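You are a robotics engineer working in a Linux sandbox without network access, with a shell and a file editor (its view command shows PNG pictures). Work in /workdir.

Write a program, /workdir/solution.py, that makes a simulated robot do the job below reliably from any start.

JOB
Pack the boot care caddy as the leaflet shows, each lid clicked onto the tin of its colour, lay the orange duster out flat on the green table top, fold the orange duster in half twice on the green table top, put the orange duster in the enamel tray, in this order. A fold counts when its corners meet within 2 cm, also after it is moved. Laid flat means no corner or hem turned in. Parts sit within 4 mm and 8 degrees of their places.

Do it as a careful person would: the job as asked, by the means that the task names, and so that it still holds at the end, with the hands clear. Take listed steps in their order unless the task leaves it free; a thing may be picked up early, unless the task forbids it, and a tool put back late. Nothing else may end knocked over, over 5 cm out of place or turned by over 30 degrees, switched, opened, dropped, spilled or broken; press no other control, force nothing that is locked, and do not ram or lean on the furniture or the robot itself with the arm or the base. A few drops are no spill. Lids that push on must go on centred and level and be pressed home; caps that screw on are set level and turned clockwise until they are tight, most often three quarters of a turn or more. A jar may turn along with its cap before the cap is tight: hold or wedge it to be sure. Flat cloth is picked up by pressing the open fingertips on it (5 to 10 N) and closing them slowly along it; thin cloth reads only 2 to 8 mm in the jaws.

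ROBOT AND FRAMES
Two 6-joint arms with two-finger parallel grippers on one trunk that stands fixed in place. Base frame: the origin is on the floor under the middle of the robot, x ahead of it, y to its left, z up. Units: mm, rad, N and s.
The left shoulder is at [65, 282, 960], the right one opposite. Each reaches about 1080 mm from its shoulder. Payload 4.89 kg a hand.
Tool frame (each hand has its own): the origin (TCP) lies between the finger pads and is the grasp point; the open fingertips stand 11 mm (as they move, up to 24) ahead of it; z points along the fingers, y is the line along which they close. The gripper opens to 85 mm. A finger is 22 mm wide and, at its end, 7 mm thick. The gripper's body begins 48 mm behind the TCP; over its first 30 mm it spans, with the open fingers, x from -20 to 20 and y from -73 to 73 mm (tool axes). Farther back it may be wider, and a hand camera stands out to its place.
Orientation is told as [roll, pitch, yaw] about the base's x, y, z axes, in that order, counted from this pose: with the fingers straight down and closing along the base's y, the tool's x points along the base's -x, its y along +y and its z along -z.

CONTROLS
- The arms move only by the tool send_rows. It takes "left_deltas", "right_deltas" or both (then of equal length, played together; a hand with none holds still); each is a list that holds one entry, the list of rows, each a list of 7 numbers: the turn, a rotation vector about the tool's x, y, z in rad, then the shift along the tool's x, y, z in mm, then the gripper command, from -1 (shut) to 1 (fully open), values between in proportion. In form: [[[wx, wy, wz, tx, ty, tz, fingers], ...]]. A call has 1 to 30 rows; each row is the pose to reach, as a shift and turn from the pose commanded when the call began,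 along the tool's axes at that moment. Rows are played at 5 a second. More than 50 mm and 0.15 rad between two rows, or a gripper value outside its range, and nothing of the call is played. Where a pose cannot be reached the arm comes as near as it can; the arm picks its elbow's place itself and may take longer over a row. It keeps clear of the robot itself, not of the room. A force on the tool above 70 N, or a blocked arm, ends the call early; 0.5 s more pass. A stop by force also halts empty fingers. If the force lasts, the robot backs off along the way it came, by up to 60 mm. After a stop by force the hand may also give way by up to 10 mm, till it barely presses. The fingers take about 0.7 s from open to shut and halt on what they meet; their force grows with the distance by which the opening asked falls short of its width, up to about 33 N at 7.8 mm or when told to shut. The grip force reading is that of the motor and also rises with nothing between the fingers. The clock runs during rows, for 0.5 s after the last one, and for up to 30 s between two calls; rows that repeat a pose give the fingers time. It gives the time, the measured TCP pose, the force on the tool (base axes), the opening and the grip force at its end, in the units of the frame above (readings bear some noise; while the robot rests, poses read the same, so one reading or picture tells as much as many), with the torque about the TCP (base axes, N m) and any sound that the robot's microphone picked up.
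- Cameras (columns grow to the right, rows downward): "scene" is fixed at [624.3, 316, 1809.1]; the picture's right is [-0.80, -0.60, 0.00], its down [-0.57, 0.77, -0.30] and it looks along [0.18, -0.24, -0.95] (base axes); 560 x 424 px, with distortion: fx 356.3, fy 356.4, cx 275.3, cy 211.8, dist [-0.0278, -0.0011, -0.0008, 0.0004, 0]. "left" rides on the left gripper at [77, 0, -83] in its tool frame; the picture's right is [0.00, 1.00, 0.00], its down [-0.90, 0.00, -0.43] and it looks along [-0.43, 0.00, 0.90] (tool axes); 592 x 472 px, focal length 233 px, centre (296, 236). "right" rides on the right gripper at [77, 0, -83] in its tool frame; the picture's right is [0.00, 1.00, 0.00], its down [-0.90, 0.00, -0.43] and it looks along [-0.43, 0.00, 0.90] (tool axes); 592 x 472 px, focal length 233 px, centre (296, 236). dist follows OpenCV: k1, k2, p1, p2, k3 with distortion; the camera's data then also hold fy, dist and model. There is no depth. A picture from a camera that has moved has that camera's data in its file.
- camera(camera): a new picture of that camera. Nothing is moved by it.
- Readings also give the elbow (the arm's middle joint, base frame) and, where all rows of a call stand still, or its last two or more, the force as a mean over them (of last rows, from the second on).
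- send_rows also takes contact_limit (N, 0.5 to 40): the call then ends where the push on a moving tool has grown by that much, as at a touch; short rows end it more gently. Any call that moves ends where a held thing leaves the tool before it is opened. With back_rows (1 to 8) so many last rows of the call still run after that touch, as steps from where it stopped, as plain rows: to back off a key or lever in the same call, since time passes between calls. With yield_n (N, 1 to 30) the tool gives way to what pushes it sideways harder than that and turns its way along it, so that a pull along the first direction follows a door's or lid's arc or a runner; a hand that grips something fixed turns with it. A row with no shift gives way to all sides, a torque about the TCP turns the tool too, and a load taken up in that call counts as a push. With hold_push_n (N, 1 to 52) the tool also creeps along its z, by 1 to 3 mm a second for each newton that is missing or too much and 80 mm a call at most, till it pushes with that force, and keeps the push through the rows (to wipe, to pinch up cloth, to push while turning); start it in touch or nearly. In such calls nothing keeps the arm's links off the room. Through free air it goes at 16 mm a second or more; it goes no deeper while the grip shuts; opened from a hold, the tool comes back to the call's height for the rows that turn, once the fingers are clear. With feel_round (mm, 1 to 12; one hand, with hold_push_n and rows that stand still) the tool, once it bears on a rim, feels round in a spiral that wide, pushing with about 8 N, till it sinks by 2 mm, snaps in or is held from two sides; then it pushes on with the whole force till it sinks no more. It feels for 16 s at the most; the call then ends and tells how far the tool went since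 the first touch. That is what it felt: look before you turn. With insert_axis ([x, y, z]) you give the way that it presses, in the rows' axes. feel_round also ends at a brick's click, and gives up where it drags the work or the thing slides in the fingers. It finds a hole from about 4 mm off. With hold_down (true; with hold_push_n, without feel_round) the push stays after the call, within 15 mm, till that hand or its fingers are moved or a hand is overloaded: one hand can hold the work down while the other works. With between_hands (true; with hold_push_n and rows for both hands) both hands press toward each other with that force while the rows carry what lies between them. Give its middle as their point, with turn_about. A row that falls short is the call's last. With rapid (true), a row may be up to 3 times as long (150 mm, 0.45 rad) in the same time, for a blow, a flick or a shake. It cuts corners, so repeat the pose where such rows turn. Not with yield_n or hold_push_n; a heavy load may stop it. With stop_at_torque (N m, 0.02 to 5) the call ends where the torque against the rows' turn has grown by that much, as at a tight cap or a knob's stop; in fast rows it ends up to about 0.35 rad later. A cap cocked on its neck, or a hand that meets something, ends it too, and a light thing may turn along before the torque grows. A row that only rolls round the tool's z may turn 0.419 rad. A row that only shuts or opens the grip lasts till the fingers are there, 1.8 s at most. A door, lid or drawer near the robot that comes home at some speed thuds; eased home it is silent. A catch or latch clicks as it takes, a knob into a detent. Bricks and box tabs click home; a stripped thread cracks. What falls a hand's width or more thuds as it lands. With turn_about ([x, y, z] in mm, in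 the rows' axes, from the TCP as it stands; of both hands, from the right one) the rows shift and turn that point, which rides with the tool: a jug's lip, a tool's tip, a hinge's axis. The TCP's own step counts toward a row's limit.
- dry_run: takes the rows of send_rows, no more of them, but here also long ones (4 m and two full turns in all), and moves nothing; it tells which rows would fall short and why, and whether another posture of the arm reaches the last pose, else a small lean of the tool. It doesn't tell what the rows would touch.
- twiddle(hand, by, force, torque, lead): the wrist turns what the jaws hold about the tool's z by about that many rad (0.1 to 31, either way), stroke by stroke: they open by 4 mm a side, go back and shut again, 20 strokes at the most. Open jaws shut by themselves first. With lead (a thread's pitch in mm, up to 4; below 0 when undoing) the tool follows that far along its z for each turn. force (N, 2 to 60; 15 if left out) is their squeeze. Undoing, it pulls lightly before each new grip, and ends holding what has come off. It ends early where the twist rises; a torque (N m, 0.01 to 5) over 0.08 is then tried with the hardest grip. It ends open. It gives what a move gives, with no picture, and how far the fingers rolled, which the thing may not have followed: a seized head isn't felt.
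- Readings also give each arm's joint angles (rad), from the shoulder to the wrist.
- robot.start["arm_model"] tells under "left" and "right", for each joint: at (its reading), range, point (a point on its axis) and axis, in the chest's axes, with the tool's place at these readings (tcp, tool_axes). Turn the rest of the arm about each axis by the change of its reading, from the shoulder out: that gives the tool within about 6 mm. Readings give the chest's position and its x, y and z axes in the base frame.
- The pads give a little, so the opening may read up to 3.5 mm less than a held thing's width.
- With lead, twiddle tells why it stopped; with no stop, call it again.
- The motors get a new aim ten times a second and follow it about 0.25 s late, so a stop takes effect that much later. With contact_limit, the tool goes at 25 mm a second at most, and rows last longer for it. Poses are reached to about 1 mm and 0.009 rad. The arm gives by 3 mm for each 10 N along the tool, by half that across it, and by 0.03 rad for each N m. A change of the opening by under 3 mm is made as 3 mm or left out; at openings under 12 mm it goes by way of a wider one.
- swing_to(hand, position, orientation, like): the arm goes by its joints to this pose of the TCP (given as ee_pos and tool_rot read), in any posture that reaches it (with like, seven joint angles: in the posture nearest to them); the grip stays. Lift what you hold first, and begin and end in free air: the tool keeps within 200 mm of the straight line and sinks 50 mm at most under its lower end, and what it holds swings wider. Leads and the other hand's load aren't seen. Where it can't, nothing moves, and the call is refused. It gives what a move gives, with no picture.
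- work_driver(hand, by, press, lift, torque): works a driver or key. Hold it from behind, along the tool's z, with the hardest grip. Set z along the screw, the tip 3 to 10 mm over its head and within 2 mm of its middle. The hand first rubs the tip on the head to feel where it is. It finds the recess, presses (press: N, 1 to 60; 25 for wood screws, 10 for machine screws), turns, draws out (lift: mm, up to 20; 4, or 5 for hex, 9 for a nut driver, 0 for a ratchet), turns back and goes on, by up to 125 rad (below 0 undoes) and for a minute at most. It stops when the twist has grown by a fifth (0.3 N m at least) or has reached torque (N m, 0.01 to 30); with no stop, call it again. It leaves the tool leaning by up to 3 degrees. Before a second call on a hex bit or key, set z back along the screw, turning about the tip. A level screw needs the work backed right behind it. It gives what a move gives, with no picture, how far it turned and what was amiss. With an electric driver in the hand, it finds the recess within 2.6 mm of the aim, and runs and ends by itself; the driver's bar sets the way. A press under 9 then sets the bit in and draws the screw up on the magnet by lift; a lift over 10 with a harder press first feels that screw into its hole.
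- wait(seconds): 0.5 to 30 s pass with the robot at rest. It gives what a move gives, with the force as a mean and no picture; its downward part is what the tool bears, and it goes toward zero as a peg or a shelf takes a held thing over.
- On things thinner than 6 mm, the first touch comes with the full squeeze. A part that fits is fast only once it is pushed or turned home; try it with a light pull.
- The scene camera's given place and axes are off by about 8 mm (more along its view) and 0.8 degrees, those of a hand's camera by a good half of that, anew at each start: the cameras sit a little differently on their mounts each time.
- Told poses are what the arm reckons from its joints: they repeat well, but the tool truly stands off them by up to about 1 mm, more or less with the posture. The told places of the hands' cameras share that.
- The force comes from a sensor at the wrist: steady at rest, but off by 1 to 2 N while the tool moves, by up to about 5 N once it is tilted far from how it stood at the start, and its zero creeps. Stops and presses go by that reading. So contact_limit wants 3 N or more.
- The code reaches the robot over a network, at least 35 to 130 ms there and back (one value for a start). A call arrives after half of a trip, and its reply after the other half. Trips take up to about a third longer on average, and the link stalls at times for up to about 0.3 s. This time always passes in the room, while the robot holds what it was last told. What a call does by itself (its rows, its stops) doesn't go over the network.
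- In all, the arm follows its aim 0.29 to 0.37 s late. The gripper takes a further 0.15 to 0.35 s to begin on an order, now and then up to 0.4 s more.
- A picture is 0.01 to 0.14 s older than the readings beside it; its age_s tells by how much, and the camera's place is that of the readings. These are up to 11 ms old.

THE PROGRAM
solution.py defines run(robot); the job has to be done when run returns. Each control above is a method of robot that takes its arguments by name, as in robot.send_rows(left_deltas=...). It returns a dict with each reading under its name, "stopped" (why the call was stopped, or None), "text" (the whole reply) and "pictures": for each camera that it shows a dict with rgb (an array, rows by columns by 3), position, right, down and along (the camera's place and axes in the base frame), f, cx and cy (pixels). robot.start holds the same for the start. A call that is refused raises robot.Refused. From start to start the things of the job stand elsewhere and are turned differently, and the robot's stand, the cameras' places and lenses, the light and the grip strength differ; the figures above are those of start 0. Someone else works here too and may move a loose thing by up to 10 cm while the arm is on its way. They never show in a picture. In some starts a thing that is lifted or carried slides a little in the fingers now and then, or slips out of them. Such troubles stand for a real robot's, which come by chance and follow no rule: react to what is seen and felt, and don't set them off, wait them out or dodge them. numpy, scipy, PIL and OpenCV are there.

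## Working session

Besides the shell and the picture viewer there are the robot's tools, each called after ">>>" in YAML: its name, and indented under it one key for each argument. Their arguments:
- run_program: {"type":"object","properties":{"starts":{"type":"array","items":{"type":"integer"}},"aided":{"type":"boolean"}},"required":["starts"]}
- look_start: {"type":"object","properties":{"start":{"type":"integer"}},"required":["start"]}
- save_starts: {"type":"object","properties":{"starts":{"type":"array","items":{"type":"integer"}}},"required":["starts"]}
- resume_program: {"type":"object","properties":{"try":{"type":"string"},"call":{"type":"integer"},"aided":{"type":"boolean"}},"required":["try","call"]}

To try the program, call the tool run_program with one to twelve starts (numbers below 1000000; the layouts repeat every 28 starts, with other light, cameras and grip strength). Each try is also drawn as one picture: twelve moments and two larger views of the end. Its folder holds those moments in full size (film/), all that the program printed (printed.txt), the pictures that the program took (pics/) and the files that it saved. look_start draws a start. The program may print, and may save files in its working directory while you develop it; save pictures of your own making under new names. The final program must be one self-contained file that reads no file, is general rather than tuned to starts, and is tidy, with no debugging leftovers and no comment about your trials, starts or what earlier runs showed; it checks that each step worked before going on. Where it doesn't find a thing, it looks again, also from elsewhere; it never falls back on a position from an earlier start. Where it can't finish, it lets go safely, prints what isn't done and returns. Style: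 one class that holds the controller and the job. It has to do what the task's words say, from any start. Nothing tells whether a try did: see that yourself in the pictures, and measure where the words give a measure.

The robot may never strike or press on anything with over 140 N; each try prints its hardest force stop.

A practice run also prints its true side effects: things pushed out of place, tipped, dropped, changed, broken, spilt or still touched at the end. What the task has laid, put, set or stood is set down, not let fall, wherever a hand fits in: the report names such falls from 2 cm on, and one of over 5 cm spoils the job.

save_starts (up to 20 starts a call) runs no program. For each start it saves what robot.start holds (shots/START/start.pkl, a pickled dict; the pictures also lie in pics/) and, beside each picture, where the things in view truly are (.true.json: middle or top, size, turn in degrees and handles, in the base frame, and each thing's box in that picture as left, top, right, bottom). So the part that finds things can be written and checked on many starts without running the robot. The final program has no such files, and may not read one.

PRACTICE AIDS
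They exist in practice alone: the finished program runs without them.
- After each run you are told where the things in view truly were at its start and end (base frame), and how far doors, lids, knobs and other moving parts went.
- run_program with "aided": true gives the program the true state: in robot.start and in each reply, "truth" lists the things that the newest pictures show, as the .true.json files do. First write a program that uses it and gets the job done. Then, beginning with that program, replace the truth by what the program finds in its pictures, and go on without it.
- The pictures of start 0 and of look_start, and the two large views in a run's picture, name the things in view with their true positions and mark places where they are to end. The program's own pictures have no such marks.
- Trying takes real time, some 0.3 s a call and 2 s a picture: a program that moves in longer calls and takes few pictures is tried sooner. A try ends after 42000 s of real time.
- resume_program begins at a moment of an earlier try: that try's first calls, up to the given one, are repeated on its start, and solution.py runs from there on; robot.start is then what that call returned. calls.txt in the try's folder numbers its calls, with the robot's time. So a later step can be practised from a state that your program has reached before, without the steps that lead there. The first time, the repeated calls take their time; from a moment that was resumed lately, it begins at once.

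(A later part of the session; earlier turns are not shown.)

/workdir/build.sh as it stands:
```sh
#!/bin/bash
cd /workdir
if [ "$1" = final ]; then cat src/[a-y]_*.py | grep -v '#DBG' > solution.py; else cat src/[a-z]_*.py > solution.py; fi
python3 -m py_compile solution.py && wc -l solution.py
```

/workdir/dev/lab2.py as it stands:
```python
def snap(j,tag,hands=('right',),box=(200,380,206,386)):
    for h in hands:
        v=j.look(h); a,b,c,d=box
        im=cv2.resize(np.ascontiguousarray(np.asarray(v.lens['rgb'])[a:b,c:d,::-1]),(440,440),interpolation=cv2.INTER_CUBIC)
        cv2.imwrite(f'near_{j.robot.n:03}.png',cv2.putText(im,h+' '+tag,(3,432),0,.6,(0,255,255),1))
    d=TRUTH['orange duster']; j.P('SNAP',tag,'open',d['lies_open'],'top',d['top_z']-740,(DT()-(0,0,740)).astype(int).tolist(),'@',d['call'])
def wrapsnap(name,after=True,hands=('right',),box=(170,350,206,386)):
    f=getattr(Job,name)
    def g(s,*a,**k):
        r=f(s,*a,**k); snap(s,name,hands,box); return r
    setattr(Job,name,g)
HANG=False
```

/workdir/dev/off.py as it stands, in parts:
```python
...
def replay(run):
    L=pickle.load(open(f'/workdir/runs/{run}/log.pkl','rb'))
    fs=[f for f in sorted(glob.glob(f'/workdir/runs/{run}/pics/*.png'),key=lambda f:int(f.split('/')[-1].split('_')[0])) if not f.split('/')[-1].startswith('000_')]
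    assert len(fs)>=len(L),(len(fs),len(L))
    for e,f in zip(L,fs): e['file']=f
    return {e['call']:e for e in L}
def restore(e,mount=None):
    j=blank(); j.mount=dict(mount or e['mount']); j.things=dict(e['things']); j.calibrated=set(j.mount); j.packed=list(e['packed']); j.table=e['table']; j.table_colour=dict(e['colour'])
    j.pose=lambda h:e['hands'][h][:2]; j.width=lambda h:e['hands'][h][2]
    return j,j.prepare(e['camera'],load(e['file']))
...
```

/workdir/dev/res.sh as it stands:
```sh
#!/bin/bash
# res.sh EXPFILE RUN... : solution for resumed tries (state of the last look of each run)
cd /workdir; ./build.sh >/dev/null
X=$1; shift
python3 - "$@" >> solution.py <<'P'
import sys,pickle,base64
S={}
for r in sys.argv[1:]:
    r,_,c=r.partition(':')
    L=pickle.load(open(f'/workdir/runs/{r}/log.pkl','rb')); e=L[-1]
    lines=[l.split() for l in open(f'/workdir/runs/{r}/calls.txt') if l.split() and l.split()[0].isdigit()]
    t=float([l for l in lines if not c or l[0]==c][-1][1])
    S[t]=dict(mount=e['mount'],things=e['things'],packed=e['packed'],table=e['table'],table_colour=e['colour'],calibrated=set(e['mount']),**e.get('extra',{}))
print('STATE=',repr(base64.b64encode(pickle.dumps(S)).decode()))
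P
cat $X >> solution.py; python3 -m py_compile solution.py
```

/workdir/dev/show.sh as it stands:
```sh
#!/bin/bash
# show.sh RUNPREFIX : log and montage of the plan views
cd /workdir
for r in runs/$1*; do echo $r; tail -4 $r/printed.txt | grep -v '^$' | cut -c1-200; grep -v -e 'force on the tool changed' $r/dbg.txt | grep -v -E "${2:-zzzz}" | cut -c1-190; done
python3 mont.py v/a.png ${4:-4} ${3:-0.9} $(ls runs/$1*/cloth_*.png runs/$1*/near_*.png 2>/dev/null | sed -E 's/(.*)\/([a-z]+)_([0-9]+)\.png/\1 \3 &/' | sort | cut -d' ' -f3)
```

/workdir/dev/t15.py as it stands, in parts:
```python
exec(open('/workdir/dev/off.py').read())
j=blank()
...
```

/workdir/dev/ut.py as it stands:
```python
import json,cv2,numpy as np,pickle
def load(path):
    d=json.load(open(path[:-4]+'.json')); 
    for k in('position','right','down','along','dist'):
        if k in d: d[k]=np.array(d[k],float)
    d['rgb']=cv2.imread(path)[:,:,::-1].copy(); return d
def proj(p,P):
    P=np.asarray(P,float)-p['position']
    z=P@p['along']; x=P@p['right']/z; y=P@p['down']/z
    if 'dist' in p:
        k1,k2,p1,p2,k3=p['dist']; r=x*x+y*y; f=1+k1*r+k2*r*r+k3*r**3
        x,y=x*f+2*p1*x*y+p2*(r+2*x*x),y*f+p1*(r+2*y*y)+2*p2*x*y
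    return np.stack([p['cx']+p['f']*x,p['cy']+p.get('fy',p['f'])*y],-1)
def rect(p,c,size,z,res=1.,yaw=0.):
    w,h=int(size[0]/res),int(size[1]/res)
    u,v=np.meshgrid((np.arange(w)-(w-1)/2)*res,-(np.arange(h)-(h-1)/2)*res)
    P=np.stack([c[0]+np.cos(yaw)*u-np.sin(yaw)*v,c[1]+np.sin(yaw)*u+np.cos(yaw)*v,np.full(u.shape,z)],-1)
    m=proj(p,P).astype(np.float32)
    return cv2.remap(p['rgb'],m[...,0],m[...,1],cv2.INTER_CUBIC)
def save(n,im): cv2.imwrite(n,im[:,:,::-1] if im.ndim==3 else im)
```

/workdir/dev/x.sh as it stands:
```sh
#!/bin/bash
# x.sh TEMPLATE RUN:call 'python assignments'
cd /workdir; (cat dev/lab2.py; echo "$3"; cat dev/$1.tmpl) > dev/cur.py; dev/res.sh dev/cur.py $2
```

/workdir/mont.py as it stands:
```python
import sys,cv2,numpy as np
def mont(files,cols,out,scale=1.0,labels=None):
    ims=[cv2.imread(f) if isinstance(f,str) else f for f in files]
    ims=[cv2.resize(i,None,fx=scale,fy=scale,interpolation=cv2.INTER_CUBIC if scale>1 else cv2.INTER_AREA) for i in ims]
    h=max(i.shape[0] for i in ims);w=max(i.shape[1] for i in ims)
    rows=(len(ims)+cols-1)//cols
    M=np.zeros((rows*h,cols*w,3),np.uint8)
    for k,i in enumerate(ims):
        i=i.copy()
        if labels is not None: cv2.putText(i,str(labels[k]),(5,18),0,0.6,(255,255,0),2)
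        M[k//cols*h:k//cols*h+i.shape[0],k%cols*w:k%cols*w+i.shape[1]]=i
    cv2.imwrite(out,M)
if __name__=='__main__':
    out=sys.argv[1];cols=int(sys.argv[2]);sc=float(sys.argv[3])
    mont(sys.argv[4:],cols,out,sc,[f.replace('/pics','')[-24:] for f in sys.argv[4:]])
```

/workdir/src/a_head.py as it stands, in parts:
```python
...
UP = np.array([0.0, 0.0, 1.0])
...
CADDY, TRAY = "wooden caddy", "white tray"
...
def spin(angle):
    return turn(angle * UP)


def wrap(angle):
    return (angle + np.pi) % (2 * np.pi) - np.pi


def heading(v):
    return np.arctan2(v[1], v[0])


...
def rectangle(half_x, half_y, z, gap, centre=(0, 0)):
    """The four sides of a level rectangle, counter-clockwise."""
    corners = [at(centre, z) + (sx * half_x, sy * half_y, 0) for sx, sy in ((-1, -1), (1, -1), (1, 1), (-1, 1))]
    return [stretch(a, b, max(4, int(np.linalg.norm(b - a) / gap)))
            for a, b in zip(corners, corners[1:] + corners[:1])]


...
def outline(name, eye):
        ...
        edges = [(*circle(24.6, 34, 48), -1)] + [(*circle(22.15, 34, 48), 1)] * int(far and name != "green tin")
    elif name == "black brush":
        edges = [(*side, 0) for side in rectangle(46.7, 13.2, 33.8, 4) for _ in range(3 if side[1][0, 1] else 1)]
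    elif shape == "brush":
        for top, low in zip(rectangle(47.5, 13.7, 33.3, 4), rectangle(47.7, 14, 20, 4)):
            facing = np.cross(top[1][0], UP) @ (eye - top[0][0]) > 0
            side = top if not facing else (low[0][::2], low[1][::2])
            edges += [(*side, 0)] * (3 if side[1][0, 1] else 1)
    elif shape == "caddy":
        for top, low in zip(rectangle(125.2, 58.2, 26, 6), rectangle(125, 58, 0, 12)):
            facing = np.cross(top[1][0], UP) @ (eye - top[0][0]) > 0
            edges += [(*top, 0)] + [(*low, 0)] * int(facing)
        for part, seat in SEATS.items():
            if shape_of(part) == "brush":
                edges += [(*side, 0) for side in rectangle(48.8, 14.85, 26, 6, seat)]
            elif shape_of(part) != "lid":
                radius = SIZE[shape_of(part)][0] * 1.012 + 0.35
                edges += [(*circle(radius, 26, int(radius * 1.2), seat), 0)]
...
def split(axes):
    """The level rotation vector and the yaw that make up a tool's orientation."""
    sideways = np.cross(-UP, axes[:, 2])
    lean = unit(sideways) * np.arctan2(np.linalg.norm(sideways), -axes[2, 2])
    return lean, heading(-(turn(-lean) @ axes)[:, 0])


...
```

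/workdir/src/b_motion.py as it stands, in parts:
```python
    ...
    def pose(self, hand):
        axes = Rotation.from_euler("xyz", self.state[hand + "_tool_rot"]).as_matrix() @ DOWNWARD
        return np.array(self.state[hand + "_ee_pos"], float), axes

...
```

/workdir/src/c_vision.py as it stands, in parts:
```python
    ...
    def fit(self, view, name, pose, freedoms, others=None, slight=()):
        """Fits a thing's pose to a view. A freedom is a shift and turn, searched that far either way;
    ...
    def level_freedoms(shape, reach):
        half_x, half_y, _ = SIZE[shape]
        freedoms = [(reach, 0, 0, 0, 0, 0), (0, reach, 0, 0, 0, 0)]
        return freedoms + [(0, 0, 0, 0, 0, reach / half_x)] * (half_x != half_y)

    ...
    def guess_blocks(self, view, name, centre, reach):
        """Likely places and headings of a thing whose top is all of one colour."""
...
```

>>> resume_program:
  try: "035_start126"
  call: 303
  aided: true

```text
start 126: the program ran to its end; ended at 600 s after 17 calls; force stops 0; side effects: none; picture: runs/036_start126/film.png
truly, at the start (base frame, mm): boot care caddy middle [928.0, 141.0, 753.0], turned 104.0 degrees; black polish tin middle [721.0, 298.0, 757.0], turned 11.0 degrees; red polish tin middle [651.0, 220.0, 757.0], turned -103.0 degrees; green polish tin middle [751.0, 393.0, 757.0], turned -97.0 degrees; black shoe brush middle [749.0, 178.0, 757.0], turned -101.0 degrees; yellow shoe brush middle [862.0, 367.0, 757.0], turned -79.0 degrees; leather oil bottle middle [796.0, 82.0, 777.0], turned 53.0 degrees; black tin lid middle [649.0, 427.0, 746.0], turned -14.0 degrees; red tin lid middle [637.0, 298.0, 746.0], turned -176.0 degrees; green tin lid middle [675.0, 57.0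, 746.0], turned -166.0 degrees; orange duster middle [956.0, -359.0, 762.0], its own corners [[1018.0, -285.0, 744.0], [1033.0, -343.0, 749.0], [842.0, -368.0, 741.0], [925.0, -268.0, 747.0]], 26% lying open; green table top top [850.0, -260.0, 740.0], turned -90.0 degrees; tray top [745.0, -221.0, 744.0], turned -105.0 degrees; enamel tray middle [745.0, -221.0, 752.0], turned -105.0 degrees
truly, at the end (base frame, mm): boot care caddy middle [980.0, 133.0, 753.0], turned 90.0 degrees; black polish tin middle [957.0, 42.0, 769.0], turned -20.0 degrees; red polish tin middle [958.0, 108.0, 769.0], turned -132.0 degrees; green polish tin middle [958.0, 177.0, 769.0], turned -128.0 degrees; black shoe brush middle [1014.0, 70.0, 769.0], turned 90.0 degrees; yellow shoe brush middle [1015.0, 196.0, 769.0], turned -90.0 degrees; leather oil bottle middle [958.0, 237.0, 789.0], turned -2.0 degrees; black tin lid middle [957.0, 42.0, 783.0], turned -55.0 degrees; red tin lid middle [958.0, 108.0, 783.0], turned 142.0 degrees; green tin lid middle [958.0, 177.0, 783.0], turned -179.0 degrees; orange duster middle [741.0, -226.0, 749.0], its own corners [[696.0, -145.0, 747.0], [692.0, -141.0, 748.0], [690.0, -143.0, 752.0], [695.0, -140.0, 745.0]], 25% lying open; green table top top [850.0, -260.0, 740.0], turned -90.0 degrees; tray top [745.0, -221.0, 744.0], turned -105.0 degrees; enamel tray middle [745.0, -221.0, 752.0], turned -105.0 degrees
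```

```bash
cd /workdir && dev/x.sh x13 035_start126:303 'INNER=26; OPEN=46'
```

```text
(no output)
```

>>> resume_program:
  try: "035_start126"
  call: 303
  aided: true

```text
start 126: the program ran to its end; ended at 600 s after 17 calls; force stops 0; side effects: none; picture: runs/037_start126/film.png
truly, at the start (base frame, mm): boot care caddy middle [928.0, 141.0, 753.0], turned 104.0 degrees; black polish tin middle [721.0, 298.0, 757.0], turned 11.0 degrees; red polish tin middle [651.0, 220.0, 757.0], turned -103.0 degrees; green polish tin middle [751.0, 393.0, 757.0], turned -97.0 degrees; black shoe brush middle [749.0, 178.0, 757.0], turned -101.0 degrees; yellow shoe brush middle [862.0, 367.0, 757.0], turned -79.0 degrees; leather oil bottle middle [796.0, 82.0, 777.0], turned 53.0 degrees; black tin lid middle [649.0, 427.0, 746.0], turned -14.0 degrees; red tin lid middle [637.0, 298.0, 746.0], turned -176.0 degrees; green tin lid middle [675.0, 57.0, 746.0], turned -166.0 degrees; orange duster middle [956.0, -359.0, 762.0], its own corners [[1018.0, -285.0, 744.0], [1033.0, -343.0, 749.0], [842.0, -368.0, 741.0], [925.0, -268.0, 747.0]], 26% lying open; green table top top [850.0, -260.0, 740.0], turned -90.0 degrees; tray top [745.0, -221.0, 744.0], turned -105.0 degrees; enamel tray middle [745.0, -221.0, 752.0], turned -105.0 degrees
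truly, at the end (base frame, mm): boot care caddy middle [980.0, 133.0, 753.0], turned 90.0 degrees; black polish tin middle [957.0, 42.0, 769.0], turned -20.0 degrees; red polish tin middle [958.0, 108.0, 769.0], turned -132.0 degrees; green polish tin middle [958.0, 177.0, 769.0], turned -128.0 degrees; black shoe brush middle [1014.0, 70.0, 769.0], turned 90.0 degrees; yellow shoe brush middle [1015.0, 196.0, 769.0], turned -90.0 degrees; leather oil bottle middle [958.0, 237.0, 789.0], turned -2.0 degrees; black tin lid middle [957.0, 42.0, 783.0], turned -55.0 degrees; red tin lid middle [958.0, 108.0, 783.0], turned 142.0 degrees; green tin lid middle [958.0, 177.0, 783.0], turned -179.0 degrees; orange duster middle [750.0, -202.0, 748.0], its own corners [[708.0, -117.0, 746.0], [704.0, -111.0, 751.0], [704.0, -114.0, 752.0], [704.0, -119.0, 745.0]], 26% lying open; green table top top [850.0, -260.0, 740.0], turned -90.0 degrees; tray top [745.0, -221.0, 744.0], turned -105.0 degrees; enamel tray middle [745.0, -221.0, 752.0], turned -105.0 degrees
```

```bash
cd /workdir; dev/show.sh '03[67]' 'pressed|pinched|laid|stance' 0.7 4
```

```text
runs/036_start126
  7 t=582 r=196 SNAP pinch open 0.22 top 32.0 [[733, 100, 2], [728, 106, 2], [728, 103, 7], [728, 94, 1]] @ 7
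  9 t=584 r=221 hang along [-4. -8. -6.  0.] across [ 4. -1. -2.  0.] max 8 top 80.0 w 5.1
 13 t=591 r=278 hang along [5. 2. 4. 0.] across [ 2. -3. -4.  0.] max 9 top 28.0 w 26.5
 17 t=600 r=294 CLOTH area 22486 centre [ 747.3 -230. ] cut False open 0.25 top 768.0 [[696, -145, 747], [692, -141, 748], [690, -143, 752], [695, -140, 745]] @ 17
 17 t=600 r=294 frame [ 747.3 -230. ] -14.4 160 150 fill 0.938 miss [4.1 4.6 8.6 5.1]
runs/037_start126
  7 t=583 r=53 SNAP pinch open 0.25 top 26.0 [[735, 103, 1], [730, 109, 2], [729, 106, 7], [729, 98, 1]] @ 7
  9 t=584 r=71 hang along [ -6. -11.  -8.   0.] across [ 5. -1. -1.  0.] max 11 top 66.0 w 5.7
 13 t=591 r=109 hang along [-3. -8. -5.  0.] across [ 3. -2. -1.  0.] max 10 top 19.0 w 25.9
 17 t=600 r=125 CLOTH area 23819 centre [ 755.4 -205. ] cut False open 0.26 top 759.0 [[708, -117, 746], [704, -111, 751], [704, -114, 752], [704, -119, 745]] @ 17
 17 t=600 r=125 frame [ 755.4 -205. ] -16.8 158 158 fill 0.956 miss [3.3 2.2 4.9 5.7]
```

View /workdir/v/a.png

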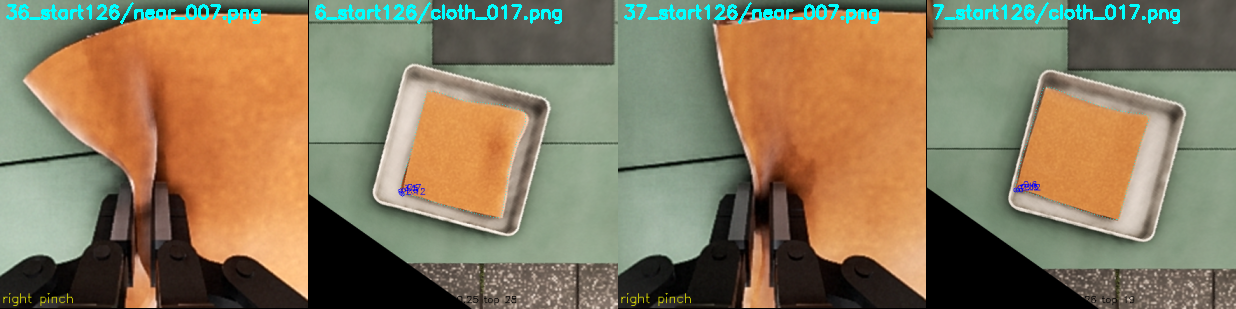

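```bash
cd /workdir && cat src/c_vision.py
```

```text
    # ---------------------------------------------------------------- pictures

    def prepare(self, camera, picture):
        """Turns a picture into a view, with its colours measured against the green of the table."""
        rgb = cv2.GaussianBlur(np.asarray(picture["rgb"], np.float32), (0, 0), 0.7) + 8
        sample = rgb[::3, ::3].reshape(-1, 3)
        red, blue = (np.log(sample[:, k] / sample[:, 1]) for k in (0, 2))
        green = (red + blue < -0.2) & (red < -0.06) & (blue < 0.03) & (sample[:, 1] > 50)
        if green.sum() > 300:
            self.table_colour[camera] = np.median(sample[green], 0)
        image = (rgb / self.table_colour.get(camera, (120, 150, 125))).astype(np.float32)
        log = np.log(image)
        view = SimpleNamespace(
            camera=camera, image=image, lens=picture,
            tone=np.dstack([log[..., 0] - log[..., 1], log[..., 2] - log[..., 1], log[..., 1]]),
            slopes=[cv2.Sobel(image, cv2.CV_32F, 1 - k, k, scale=1 / 8) for k in (0, 1)],
            hands={hand: (*self.pose(hand), self.width(hand)) for hand in SIDE})
        self.aim(view)
        return view

    def camera_pose(self, view, mount):
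        axes = np.array([view.lens[key] for key in ("right", "down", "along")], float).T
        return np.array(view.lens["position"], float) + axes @ mount[:3], axes @ turn(mount[3:])

    def aim(self, view):
        """Places a view's camera by what is known of its mount, and masks its own gripper."""
        view.eye, view.axes = self.camera_pose(view, self.mount.get(view.camera, np.zeros(6)))
        hidden = np.zeros(view.image.shape[:2], np.uint8)
        if view.camera in SIDE:
            position, axes, width = view.hands[view.camera]
            for hull in hand_hulls(width):
                pixels = self.project(view, position + hull @ axes.T)
                cv2.fillConvexPoly(hidden, cv2.convexHull(pixels.round().astype(np.int32)), 1)
            margin = 9 if view.camera in self.calibrated else 25
            hidden = cv2.dilate(hidden, cv2.getStructuringElement(cv2.MORPH_ELLIPSE, (margin, margin)))
        hidden[:2] = hidden[-2:] = hidden[:, :2] = hidden[:, -2:] = 1
        view.free = 1 - hidden.astype(np.float32)

    def project(self, view, points, camera=None):
        eye, axes = camera or (view.eye, view.axes)
        local = (points - eye) @ axes
        depth = np.maximum(local[..., 2], 5)
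        x, y = np.clip(local[..., 0] / depth, -9, 9), np.clip(local[..., 1] / depth, -9, 9)
        lens = view.lens
        if "dist" in lens:
            k1, k2, p1, p2, k3 = lens["dist"]
            r = np.minimum(x * x + y * y, 2)
            gain = 1 + r * (k1 + r * (k2 + r * k3))
            x, y = (x * gain + 2 * p1 * x * y + p2 * (r + 2 * x * x),
                    y * gain + 2 * p2 * x * y + p1 * (r + 2 * y * y))
        return np.stack([lens["cx"] + lens["f"] * x, lens["cy"] + lens.get("fy", lens["f"]) * y], -1) - 0.5

    @staticmethod
    def sample(image, pixels):
        grid = pixels.reshape(-1, pixels.shape[-2], 2).astype(np.float32)
        values = cv2.remap(image, grid, None, cv2.INTER_LINEAR)
        return values.reshape(pixels.shape[:-1] + image.shape[2:])

    @staticmethod
    def grid(centre, reach, step):
        """Level places around a centre, indexed by x and then y."""
        offsets = np.arange(-int(reach / step), int(reach / step) + 1) * step
        return np.stack(np.meshgrid(centre[0] + offsets, centre[1] + offsets, indexing="ij"), -1)

    def plan_view(self, view, places, z, image=None):
        """What a view shows at these places on the level z, and where it shows anything."""
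        pixels = self.project(view, np.dstack([places, np.full(places.shape[:2], z)]))
        return self.sample(view.tone if image is None else image, pixels), self.sample(view.free, pixels) > 0.99

    @staticmethod
    def likeness(tone, colour):
        """From 0 to 1, how well tones fit a named colour."""
        red, blue, light = tone[..., 0], tone[..., 1], tone[..., 2]
        tests = {
            "table": lambda: ramp(red, 0.11, 0.05) * ramp(red, -0.25, -0.15) * ramp(abs(blue), 0.16, 0.09),
            "green": lambda: ramp(red, 0.07, 0.0),
            "red": lambda: ramp(red, 0.22, 0.3) * ramp(blue, -0.06, 0.03),
            "black": lambda: (ramp(red, 0.04, 0.09) * ramp(blue, 0.03, 0.08) * ramp(red - blue, 0.2, 0.1)
                              * ramp(light, 0.15, 0.0)),
            "yellow": lambda: ramp(red, 0.08, 0.14) * ramp(red, 0.5, 0.4) * ramp(light, -0.15, 0.0)
                              * ramp(red - blue + 0.5 * light, 0.2, 0.28) * ramp(red - blue, 0.06, 0.12),
            "pale": lambda: ramp(red, 0.04, 0.09) * ramp(red, 0.42, 0.32) * ramp(light, 0.02, 0.12),
            "orange": lambda: ramp(red, 0.25, 0.38) * ramp(blue, 0.08, -0.02),
            "brown": lambda: ramp(red, 0.3, 0.45) * ramp(light, 0.1, -0.1),
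            "white": lambda: ramp(red, 0.05, 0.1) * ramp(blue, -0.02, 0.05) * ramp(light, -0.05, 0.1)}
        return tests[colour]()

    # ---------------------------------------------------------------- fitting shapes to edges

    def in_sight(self, view, points, others):
        """Which points lie in the picture, with neither the gripper nor one of the others before them."""
        shown = self.sample(view.free, self.project(view, points)) > 0.99
        rays = points + unit(view.eye - points) * np.arange(4, 100, 4)[:, None, None]
        for name, (position, axes) in others.items():
            shown &= distance_to(shape_of(name), (rays - position) @ axes).min(0) > 1.5
        return shown

    def contrast(self, view, pixels, normals, signs):
        """Strength of the picture's edge across the normals."""
        slope = sum(self.sample(view.slopes[k], pixels) * normals[:, k, None] for k in (0, 1))
        return np.where(signs == 0, np.linalg.norm(slope, axis=-1), 1.7 * signs * slope[..., 2])

    def fit(self, view, name, pose, freedoms, others=None, slight=()):
        """Fits a thing's pose to a view. A freedom is a shift and turn, searched that far either way;
        the slight ones are only refined."""
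        position, axes = pose
        searched, freedoms = len(freedoms), np.array([*freedoms, *slight], float)
        for reach in (None, None, 3.0, 2.0, 2.0):
            local, tangents, signs = outline(name, (view.eye - position) @ axes)
            shown = self.in_sight(view, position + local @ axes.T, others or {})
            if shown.sum() < (35 if name == CADDY else 14):
                return None
            local, tangents, signs = local[shown], tangents[shown], signs[shown]
            arms = local @ axes.T
            pixels = self.project(view, position + arms)
            along = unit(self.project(view, position + arms + tangents @ axes.T) - pixels)
            normals = np.stack([-along[:, 1], along[:, 0]], 1)
            motions = np.array([freedom[:3] + np.cross(freedom[3:], arms) for freedom in freedoms])
            if reach is None:
                trials = np.array(list(itertools.product(np.linspace(-1, 1, 9), repeat=searched)))
                moved = self.project(view, position + arms + np.tensordot(trials, motions[:searched], 1))
                merit = np.sqrt(ramp(self.contrast(view, moved, normals, signs), 0.02, 0.3)).mean(1)
                change = trials[np.argmax(merit - 0.004 * (trials ** 2).sum(1))] @ freedoms[:searched]
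                freedoms = freedoms / 2.5
            else:
                steps = np.arange(-reach - 0.5, reach + 0.75, 0.5)
                profile = self.contrast(view, pixels + steps[:, None, None] * normals, normals, signs)
                peak = (profile[1:-1] >= profile[:-2]) & (profile[1:-1] > profile[2:])
                best = 1 + np.argmax(peak * profile[1:-1] * np.exp(-(steps[1:-1, None] / reach) ** 2), 0)
                before, top, after = (profile[best + k, np.arange(len(best))] for k in (-1, 0, 1))
                offsets = steps[best] + np.clip(0.25 * (after - before) / (2 * top - before - after + 1e-9), -1, 1)
                trust = ramp(top, 0.025, 0.12) * peak.any(0)
                rates = np.sum((self.project(view, position + arms + motions) - pixels) * normals, -1).T
                amounts = np.zeros(len(freedoms))
                for _ in range(6):
                    weights = trust / (1 + ((offsets - rates @ amounts) / 0.6) ** 2)
                    amounts = np.linalg.solve(rates.T * weights @ rates + 0.02 * np.eye(len(amounts)),
                                              rates.T * weights @ offsets)
                change = amounts @ freedoms
            position, axes = position + change[:3], turn(change[3:]) @ axes
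        errors = abs(offsets - rates @ amounts)
        agree = ramp(top, 0.025, 0.06) * peak.any(0) * ramp(errors, 1.6, 0.8)
        return SimpleNamespace(pose=(position, axes), support=agree.mean(), shown=shown.mean(), view=view,
                               local=local, normals=normals, pixels=pixels + offsets[:, None] * normals,
                               trust=trust, error=np.mean(np.minimum(errors, 2) * trust + 1 - trust))

    @staticmethod
    def level_freedoms(shape, reach):
        half_x, half_y, _ = SIZE[shape]
        freedoms = [(reach, 0, 0, 0, 0, 0), (0, reach, 0, 0, 0, 0)]
        return freedoms + [(0, 0, 0, 0, 0, reach / half_x)] * (half_x != half_y)

    def colour_match(self, view, name, pose, others):
        """How well the colours where a thing is thought to be are its own."""
        colour, shape = name.split()
        eye = (view.eye - pose[0]) @ pose[1]
        if shape == "caddy":
            patches = [("orange", stretch((-120, -12, 26), (120, -12, 26), 20)[0])]
        elif shape == "lid":
            patches = [(colour, np.concatenate([circle(radius, 12, 12)[0] for radius in (6, 12, 25)]))]
        elif shape == "tin":
            patches = [(colour.replace("green", "pale"), np.concatenate([circle(r, 34, 12)[0] for r in (7, 16)]))]
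        elif shape == "brush":
            patches = [(colour, np.concatenate([side[0] for side in rectangle(42, 7, 34, 7)]))]
        else:
            near = [spin(heading(eye) + angle)[:, 0] for angle in np.linspace(-0.8, 0.8, 7)]
            patches = [("black", circle(5, 75, 8)[0]), ("brown", 12.5 * np.array(near) + 54 * UP)]
        matches = []
        for colour, local in patches:
            points = pose[0] + local @ pose[1].T
            shown = self.in_sight(view, points, others)
            tones = self.sample(view.tone, self.project(view, points))
            matches.append(self.likeness(tones, colour)[shown].mean() if shown.any() else 0)
        return min(matches)

    # ---------------------------------------------------------------- finding things

    @staticmethod
    def peaks(score, floor, count, spacing):
        spots = np.argwhere((score == ndimage.maximum_filter(score, spacing)) & (score > floor))
        return sorted(map(tuple, spots), key=lambda spot: -score[spot])[:count]

    def guess_rings(self, view, shape, centre, reach):
        """Likely places of the white ring of a lid or the bright rim of a tin."""
        radius, step = {"lid": 19.0, "tin": 23.7}[shape], 1.5
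        places = self.grid(centre, reach, step)
        blue, shown = self.plan_view(view, places, TABLE + SIZE[shape][2], np.ascontiguousarray(view.image[..., 2]))
        blue[~shown] = np.nan
        ridges = []
        for out in circle(1, 0, 20)[0]:
            inner, ring, outer = (np.roll(blue, tuple(np.round(-out[:2] * (radius + k) / step).astype(int)), (0, 1))
                                  for k in (-4.5, 0, 4.5))
            ridges.append(np.nan_to_num(ramp(ring - np.maximum(inner, outer), 0, 0.15), nan=0.25))
        score = cv2.GaussianBlur(np.mean(ridges, 0), (0, 0), 0.6)
        return [(score[spot], at(places[spot], TABLE), 0.0) for spot in self.peaks(score, 0.4, 8, 21)]

    def guess_blocks(self, view, name, centre, reach):
        """Likely places and headings of a thing whose top is all of one colour."""
        colour, shape = name.split()
        half_x, half_y, height = SIZE[shape]
        step, border = (5, 25) if half_x > 50 else (3, 12)
        places = self.grid(centre, reach, step)
        tone, shown = self.plan_view(view, places, TABLE + height)
        inside = self.likeness(tone, {"wooden": "orange", "green": "pale"}.get(colour, colour))
        around = self.likeness(tone, "table") / 2 + (1 - inside) / 2
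        inside, around = (np.where(shown, layer, 0.35).astype(np.float32) for layer in (inside, around))
        offsets = self.grid((0, 0), np.hypot(half_x, half_y) + border, step)
        offsets = np.dstack([offsets, np.full(offsets.shape[:2], height / 2)])
        yaws, scores = np.arange(0, np.pi, np.pi / (1 if half_x == half_y else 24)), []
        for yaw in yaws:
            beyond = distance_to(shape, offsets @ spin(yaw))
            core, rim = beyond < 0, (beyond > 2) & (beyond < border)
            scores.append(cv2.filter2D(inside, -1, core / core.sum()) * cv2.filter2D(around, -1, rim / rim.sum()))
        score, best = np.max(scores, 0), np.argmax(scores, 0)
        return [(score[spot], at(places[spot], TABLE), yaws[best[spot]]) for spot in self.peaks(score, 0.28, 4, 11)]

    def guess_bottles(self, view, centre, reach):
        """Likely places of the bottle: a small black cap over a brown shoulder."""
        places = self.grid(centre, reach, 2)
        cap, shoulder, body = (self.plan_view(view, places, TABLE + z)[0] for z in (70, 52, 25))
        black, brown = self.likeness(cap, "black"), self.likeness(shoulder, "brown")
        score = ((cv2.blur(black, (7, 7)) - 0.7 * cv2.blur(black, (19, 19))) * np.sqrt(abs(cv2.blur(brown, (13, 13))))
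                 * (1 - cv2.blur(self.likeness(body, "table"), (9, 9))))
        return [(score[spot], at(places[spot], TABLE), 0.0) for spot in self.peaks(score, 0.04, 5, 11)]

    def detect(self, view, names, centre, reach):
        """Looks in a view for these things standing on the table; gives the fit of each one found."""
        found, rings = {}, {}
        for name in sorted(names, key=lambda name: ("caddy", "lid", "tin", "brush", "bottle").index(shape_of(name))):
            shape = shape_of(name)
            others = {other: pose for other, pose in self.things.items() if other not in names}
            others.update({other: fit.pose for other, fit in found.items()})
            if shape == "bottle":
                guesses = self.guess_bottles(view, centre, reach)
            elif shape in ("caddy", "brush") or name == "green tin":
                guesses = self.guess_blocks(view, name, centre, reach)
            else:
                guesses = rings[shape] = rings.get(shape) or self.guess_rings(view, shape, centre, reach)
            best = 0.55
            for (_, place, yaw), flip in itertools.product(guesses, (0, np.pi) if shape == "caddy" else (0,)):
                pose = (place, spin(yaw + flip))
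                if not self.on_table(place, -10):
                    continue
                if shape != "caddy" and (self.colour_match(view, name, pose, others) < 0.1 * (shape != "bottle") or any(
                        distance_to(shape_of(other), (place + 6 * UP - position) @ axes) < 5
                        for other, (position, axes) in others.items())):
                    continue
                freedoms = self.level_freedoms(shape, {"caddy": 16, "brush": 10, "bottle": 8}.get(shape, 4))
                fit = self.fit(view, name, pose, freedoms, others)
                if fit:
                    match = self.colour_match(view, name, fit.pose, others)
                    fit.merit = fit.support * min(1, match + 0.3) * min(1, fit.shown + 0.5)
                    if match > 0.35 and fit.merit > best:
                        best, found[name] = fit.merit, fit
        return found
```

```bash
cd /workdir && python3 - <<'E'
s=open('src/a_head.py').read()
s=s.replace('''    elif shape == "caddy":
        for top, low''','''    elif shape == "tray":
        for top, low in zip(rectangle(100, 95, 25, 8), rectangle(100, 95, 1, 8)):
            points, tangents = low if np.cross(top[1][0], UP) @ (eye - top[0][0]) > 0 else top
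            edges += [(points[2:-2], tangents[2:-2], -1)]
    elif shape == "caddy":
        for top, low''')
open('src/a_head.py','w').write(s)
E
./build.sh; ls dev; ls runs/012_start10 runs/012_start10/pics | head -40; sed -n 1,40p dev/off.py 2>/dev/null
```

```text
1703 solution.py
colstat.py
cur.py
e1.py
e2.py
e3.py
f_cloth_v1.txt
kin0.py
lab.py
lab2.py
off.py
res.sh
show.sh
t1.py
t10.py
t11.py
t12.py
t13.py
t14.py
t15.py
t2.py
t3.py
t4.py
t5.py
t6.py
t7.py
t8.py
t9.py
ut.py
x.sh
x1.py
x10.tmpl
x11.tmpl
x12.tmpl
x13.tmpl
x2.py
x3.py
x4.py
x5.py
x6.py
x7.py
x8.py
x9.tmpl
xlib.py
runs/012_start10:
calls.txt
dbg.txt
film
film.png
log.pkl
pics
printed.txt
solution.py

runs/012_start10/pics:
000_left.json
000_left.png
000_right.json
000_right.png
000_scene.json
000_scene.png
001_scene.json
001_scene.png
002_scene.json
002_scene.png
010_scene.json
010_scene.png
012_scene.json
012_scene.png
014_scene.json
014_scene.png
import sys,json,pickle,glob,time,numpy as np,cv2
sys.path.insert(0,'/workdir/dev'); sys.path.insert(0,'/workdir')
from ut import load
from mont import mont
np.set_printoptions(precision=2,suppress=True,linewidth=200)
src=''.join(open(f).read() for f in sorted(glob.glob('/workdir/src/[a-y]_*.py')))
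exec(compile(src,'sol','exec'),globals())
NAMES={'boot care caddy':'wooden caddy','black polish tin':'black tin','red polish tin':'red tin','green polish tin':'green tin','black tin lid':'black lid','red tin lid':'red lid','green tin lid':'green lid','black shoe brush':'black brush','yellow shoe brush':'yellow brush','leather oil bottle':'oil bottle'}
def truth(s):
    T={}
    for c in ['scene','left','right']:
        for t in json.load(open(f'/workdir/shots/{s}/pics/000_{c}.true.json'))['things']: T[NAMES.get(t['name'],t['name'])]=t
    return T
CAM=np.array([[0,1,0],[-0.9024,0,-0.4309],[-0.4309,0,0.9024]]).T
def blank():
    j=Job.__new__(Job); j.table_colour={}; j.mount={}; j.things={}; j.table=None; j.calibrated=set(); j.dbg_hand=lambda *a:None; j.dbg_caddy=lambda *a:None; j.packed=[]; j.packer='left'; j.state={'chest position':[0,0,960.]}; return j
def getview(j,path,width=85):
    p=load(path); cam=path[:-4].split('_')[-1]
    A=np.array([p['right'],p['down'],p['along']]).T; R=A@CAM.T; pos=p['position']-R@LENS
    j.pose=lambda h:(pos,R); j.width=lambda h:width
    return j.prepare(cam,p)
def draw(j,view,fits,scale=1,mask=True):
    im=np.ascontiguousarray(np.asarray(view.lens['rgb'])[:,:,::-1]); im=cv2.resize(im,None,fx=scale,fy=scale,interpolation=cv2.INTER_CUBIC)
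    if mask:
        cs,_=cv2.findContours(cv2.resize((view.free<.5).astype(np.uint8),None,fx=scale,fy=scale),cv2.RETR_LIST,cv2.CHAIN_APPROX_SIMPLE); cv2.drawContours(im,cs,-1,(255,0,255),1)
    for n,f in fits.items():
        if f is None: continue
        px=(j.project(view,f.pose[0]+f.local@f.pose[1].T)+.5)*scale-.5
        for q in px: cv2.circle(im,tuple(np.round(q*16).astype(int)),8,(255,255,0),-1,cv2.LINE_AA,4)
        cv2.putText(im,f'{n} {f.support:.2f}',tuple((px.mean(0)+[-30,-15*scale]).astype(int)),0,.4,(0,0,255),1)
    return im
def replay(run):
    L=pickle.load(open(f'/workdir/runs/{run}/log.pkl','rb'))
    fs=[f for f in sorted(glob.glob(f'/workdir/runs/{run}/pics/*.png'),key=lambda f:int(f.split('/')[-1].split('_')[0])) if not f.split('/')[-1].startswith('000_')]
    assert len(fs)>=len(L),(len(fs),len(L))
    for e,f in zip(L,fs): e['file']=f
    return {e['call']:e for e in L}
def restore(e,mount=None):
    j=blank(); j.mount=dict(mount or e['mount']); j.things=dict(e['things']); j.calibrated=set(j.mount); j.packed=list(e['packed']); j.table=e['table']; j.table_colour=dict(e['colour'])
    j.pose=lambda h:e['hands'][h][:2]; j.width=lambda h:e['hands'][h][2]
```

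```bash
cd /workdir && tail -5 dev/off.py; cat > dev/t16.py <<'E'
exec(open('/workdir/dev/off.py').read())
ims=[]
for r in sorted(glob.glob('/workdir/runs/008*'))+['/workdir/runs/035_start126']:
    r=r.split('/')[-1]
    L=replay(r)
    for c,e in list(L.items())[-3:]:
        t=e['truth'].get('enamel tray')
        if e['camera']=='scene' or not t: continue
        j,v=restore(e)
        g=j.guess_blocks(v,TRAY,t['centre'],150)
        if not g: continue
        f=j.fit(v,TRAY,(g[0][1],spin(g[0][2])),j.level_freedoms('tray',10))
        err=lambda p,y:(p[:2]-t['centre'][:2],round(np.degrees(wrap(4*(y-np.radians(t['yaw'])))/4),1),abs(np.sin(y-np.radians(t['yaw'])))>.7)
        print(r,c,e['camera'],round(g[0][0],2),*err(g[0][1],g[0][2]),'|',f and (round(f.support,2),round(f.shown,2),*err(f.pose[0],heading(f.pose[1][:,0]))))
E
python3 dev/t16.py 2>&1 | sed 's/np.float64//g; s/np.float32//g; s/np\.//g; s/array//g' | cut -c1-170
```

```text
    j=blank(); j.mount=dict(mount or e['mount']); j.things=dict(e['things']); j.calibrated=set(j.mount); j.packed=list(e['packed']); j.table=e['table']; j.table_colour=dict(e['colour'])
    j.pose=lambda h:e['hands'][h][:2]; j.width=lambda h:e['hands'][h][2]
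    return j,j.prepare(e['camera'],load(e['file']))
def tpose(t,n):
    return np.array(t['centre'])-UP*SIZE[shape_of(n)][2]/2,spin(np.radians(t['yaw']))
008_start113 160 left 0.56 [ 0. 30.] 1.0 True | ((0.46), (0.76), ([-4.91, 30.28]), (-0.1), True_)
008_start113 164 right 0.49 [0. 0.] 1.0 False | ((0.98), (0.6), ([-3.37, -0.03]), (0.3), False_)
008_start114 151 left 0.67 [0. 5.] -0.5 False | ((0.97), (0.94), ([-0.44, -2.11]), (0.1), False_)
008_start114 155 right 0.48 [-5. -5.] -0.5 False | ((1.0), (0.59), ([-6.83, -5.82]), (0.1), False_)
008_start115 151 left 0.8 [0. 0.] -1.5 False | ((1.0), (1.0), ([-1.33, -1.22]), (-0.1), False_)
008_start115 155 right 0.46 [5. 0.] -1.5 False | ((1.0), (0.54), ([ 0.87, -1.22]), (-0.5), False_)
008_start116 153 left 0.47 [ 0. 35.] -6.0 True | ((0.51), (0.61), ([-8.41, 36.08]), (0.7), True_)
008_start116 157 right 0.47 [ 0. -5.] 1.5 False | ((0.8), (0.56), ([-1.24, -5.31]), (-0.1), False_)
008_start119 174 left 0.55 [0. 5.] -1.5 False | ((0.96), (0.7), ([ 0.51, -1.39]), (0.2), False_)
008_start119 178 right 0.53 [0. 0.] -1.5 False | ((0.75), (0.65), ([-0.86,  4.79]), (-0.8), False_)
008_start121 153 left 0.6 [-5. 25.] -3.5 True | ((0.49), (0.9), ([-8.94, 25.88]), (1.1), True_)
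008_start121 157 right 0.48 [0. 0.] -3.5 False | ((0.76), (0.61), ([-2.5 , -0.16]), (0.5), False_)
008_start122 153 left 0.45 [ 5. 25.] 2.0 True | ((0.41), (0.79), ([ 8.39, 32.16]), (2.9), True_)
008_start122 157 right 0.52 [-5. -5.] 2.0 False | ((0.48), (0.71), ([-6.93, -7.05]), (1.2), False_)
008_start123 153 left 0.67 [0. 5.] 1.5 False | ((0.95), (0.94), ([ 0.67, -0.89]), (0.0), False_)
008_start123 157 right 0.51 [0. 5.] 1.5 False | ((0.7), (0.65), ([0.71, 7.15]), (-0.4), False_)
008_start124 153 left 0.68 [0. 5.] -2.5 False | ((1.0), (0.92), ([ 1.18, -1.15]), (0.4), False_)
008_start124 157 right 0.46 [5. 0.] 5.0 False | ((0.8), (0.56), ([-2.26, -1.97]), (-0.0), False_)
008_start125 153 left 0.79 [0. 0.] 1.0 False | ((1.0), (1.0), ([-0.3 , -1.37]), (-0.2), False_)
008_start125 157 right 0.5 [-5.  0.] 1.0 False | ((0.99), (0.6), ([-3.49,  1.87]), (-0.5), False_)
008_start126 169 left 0.77 [0. 0.] 0.0 False | ((0.99), (0.98), ([ 0.62, -2.13]), (0.4), False_)
008_start126 173 right 0.53 [ 0. -5.] 0.0 False | ((0.96), (0.6), ([-1.15, -6.21]), (0.1), False_)
008_start133 153 left 0.63 [0. 5.] -2.5 False | ((1.0), (0.88), ([ 0.95, -2.48]), (-0.1), False_)
008_start133 157 right 0.51 [  0. -10.] 5.0 False | ((1.0), (0.61), ([-3.32, -7.67]), (0.0), False_)
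035_start126 32 right 0.41 [-5.  0.] 0.0 False | ((0.64), (0.62), ([-8.11, -9.28]), (0.2), False_)
```

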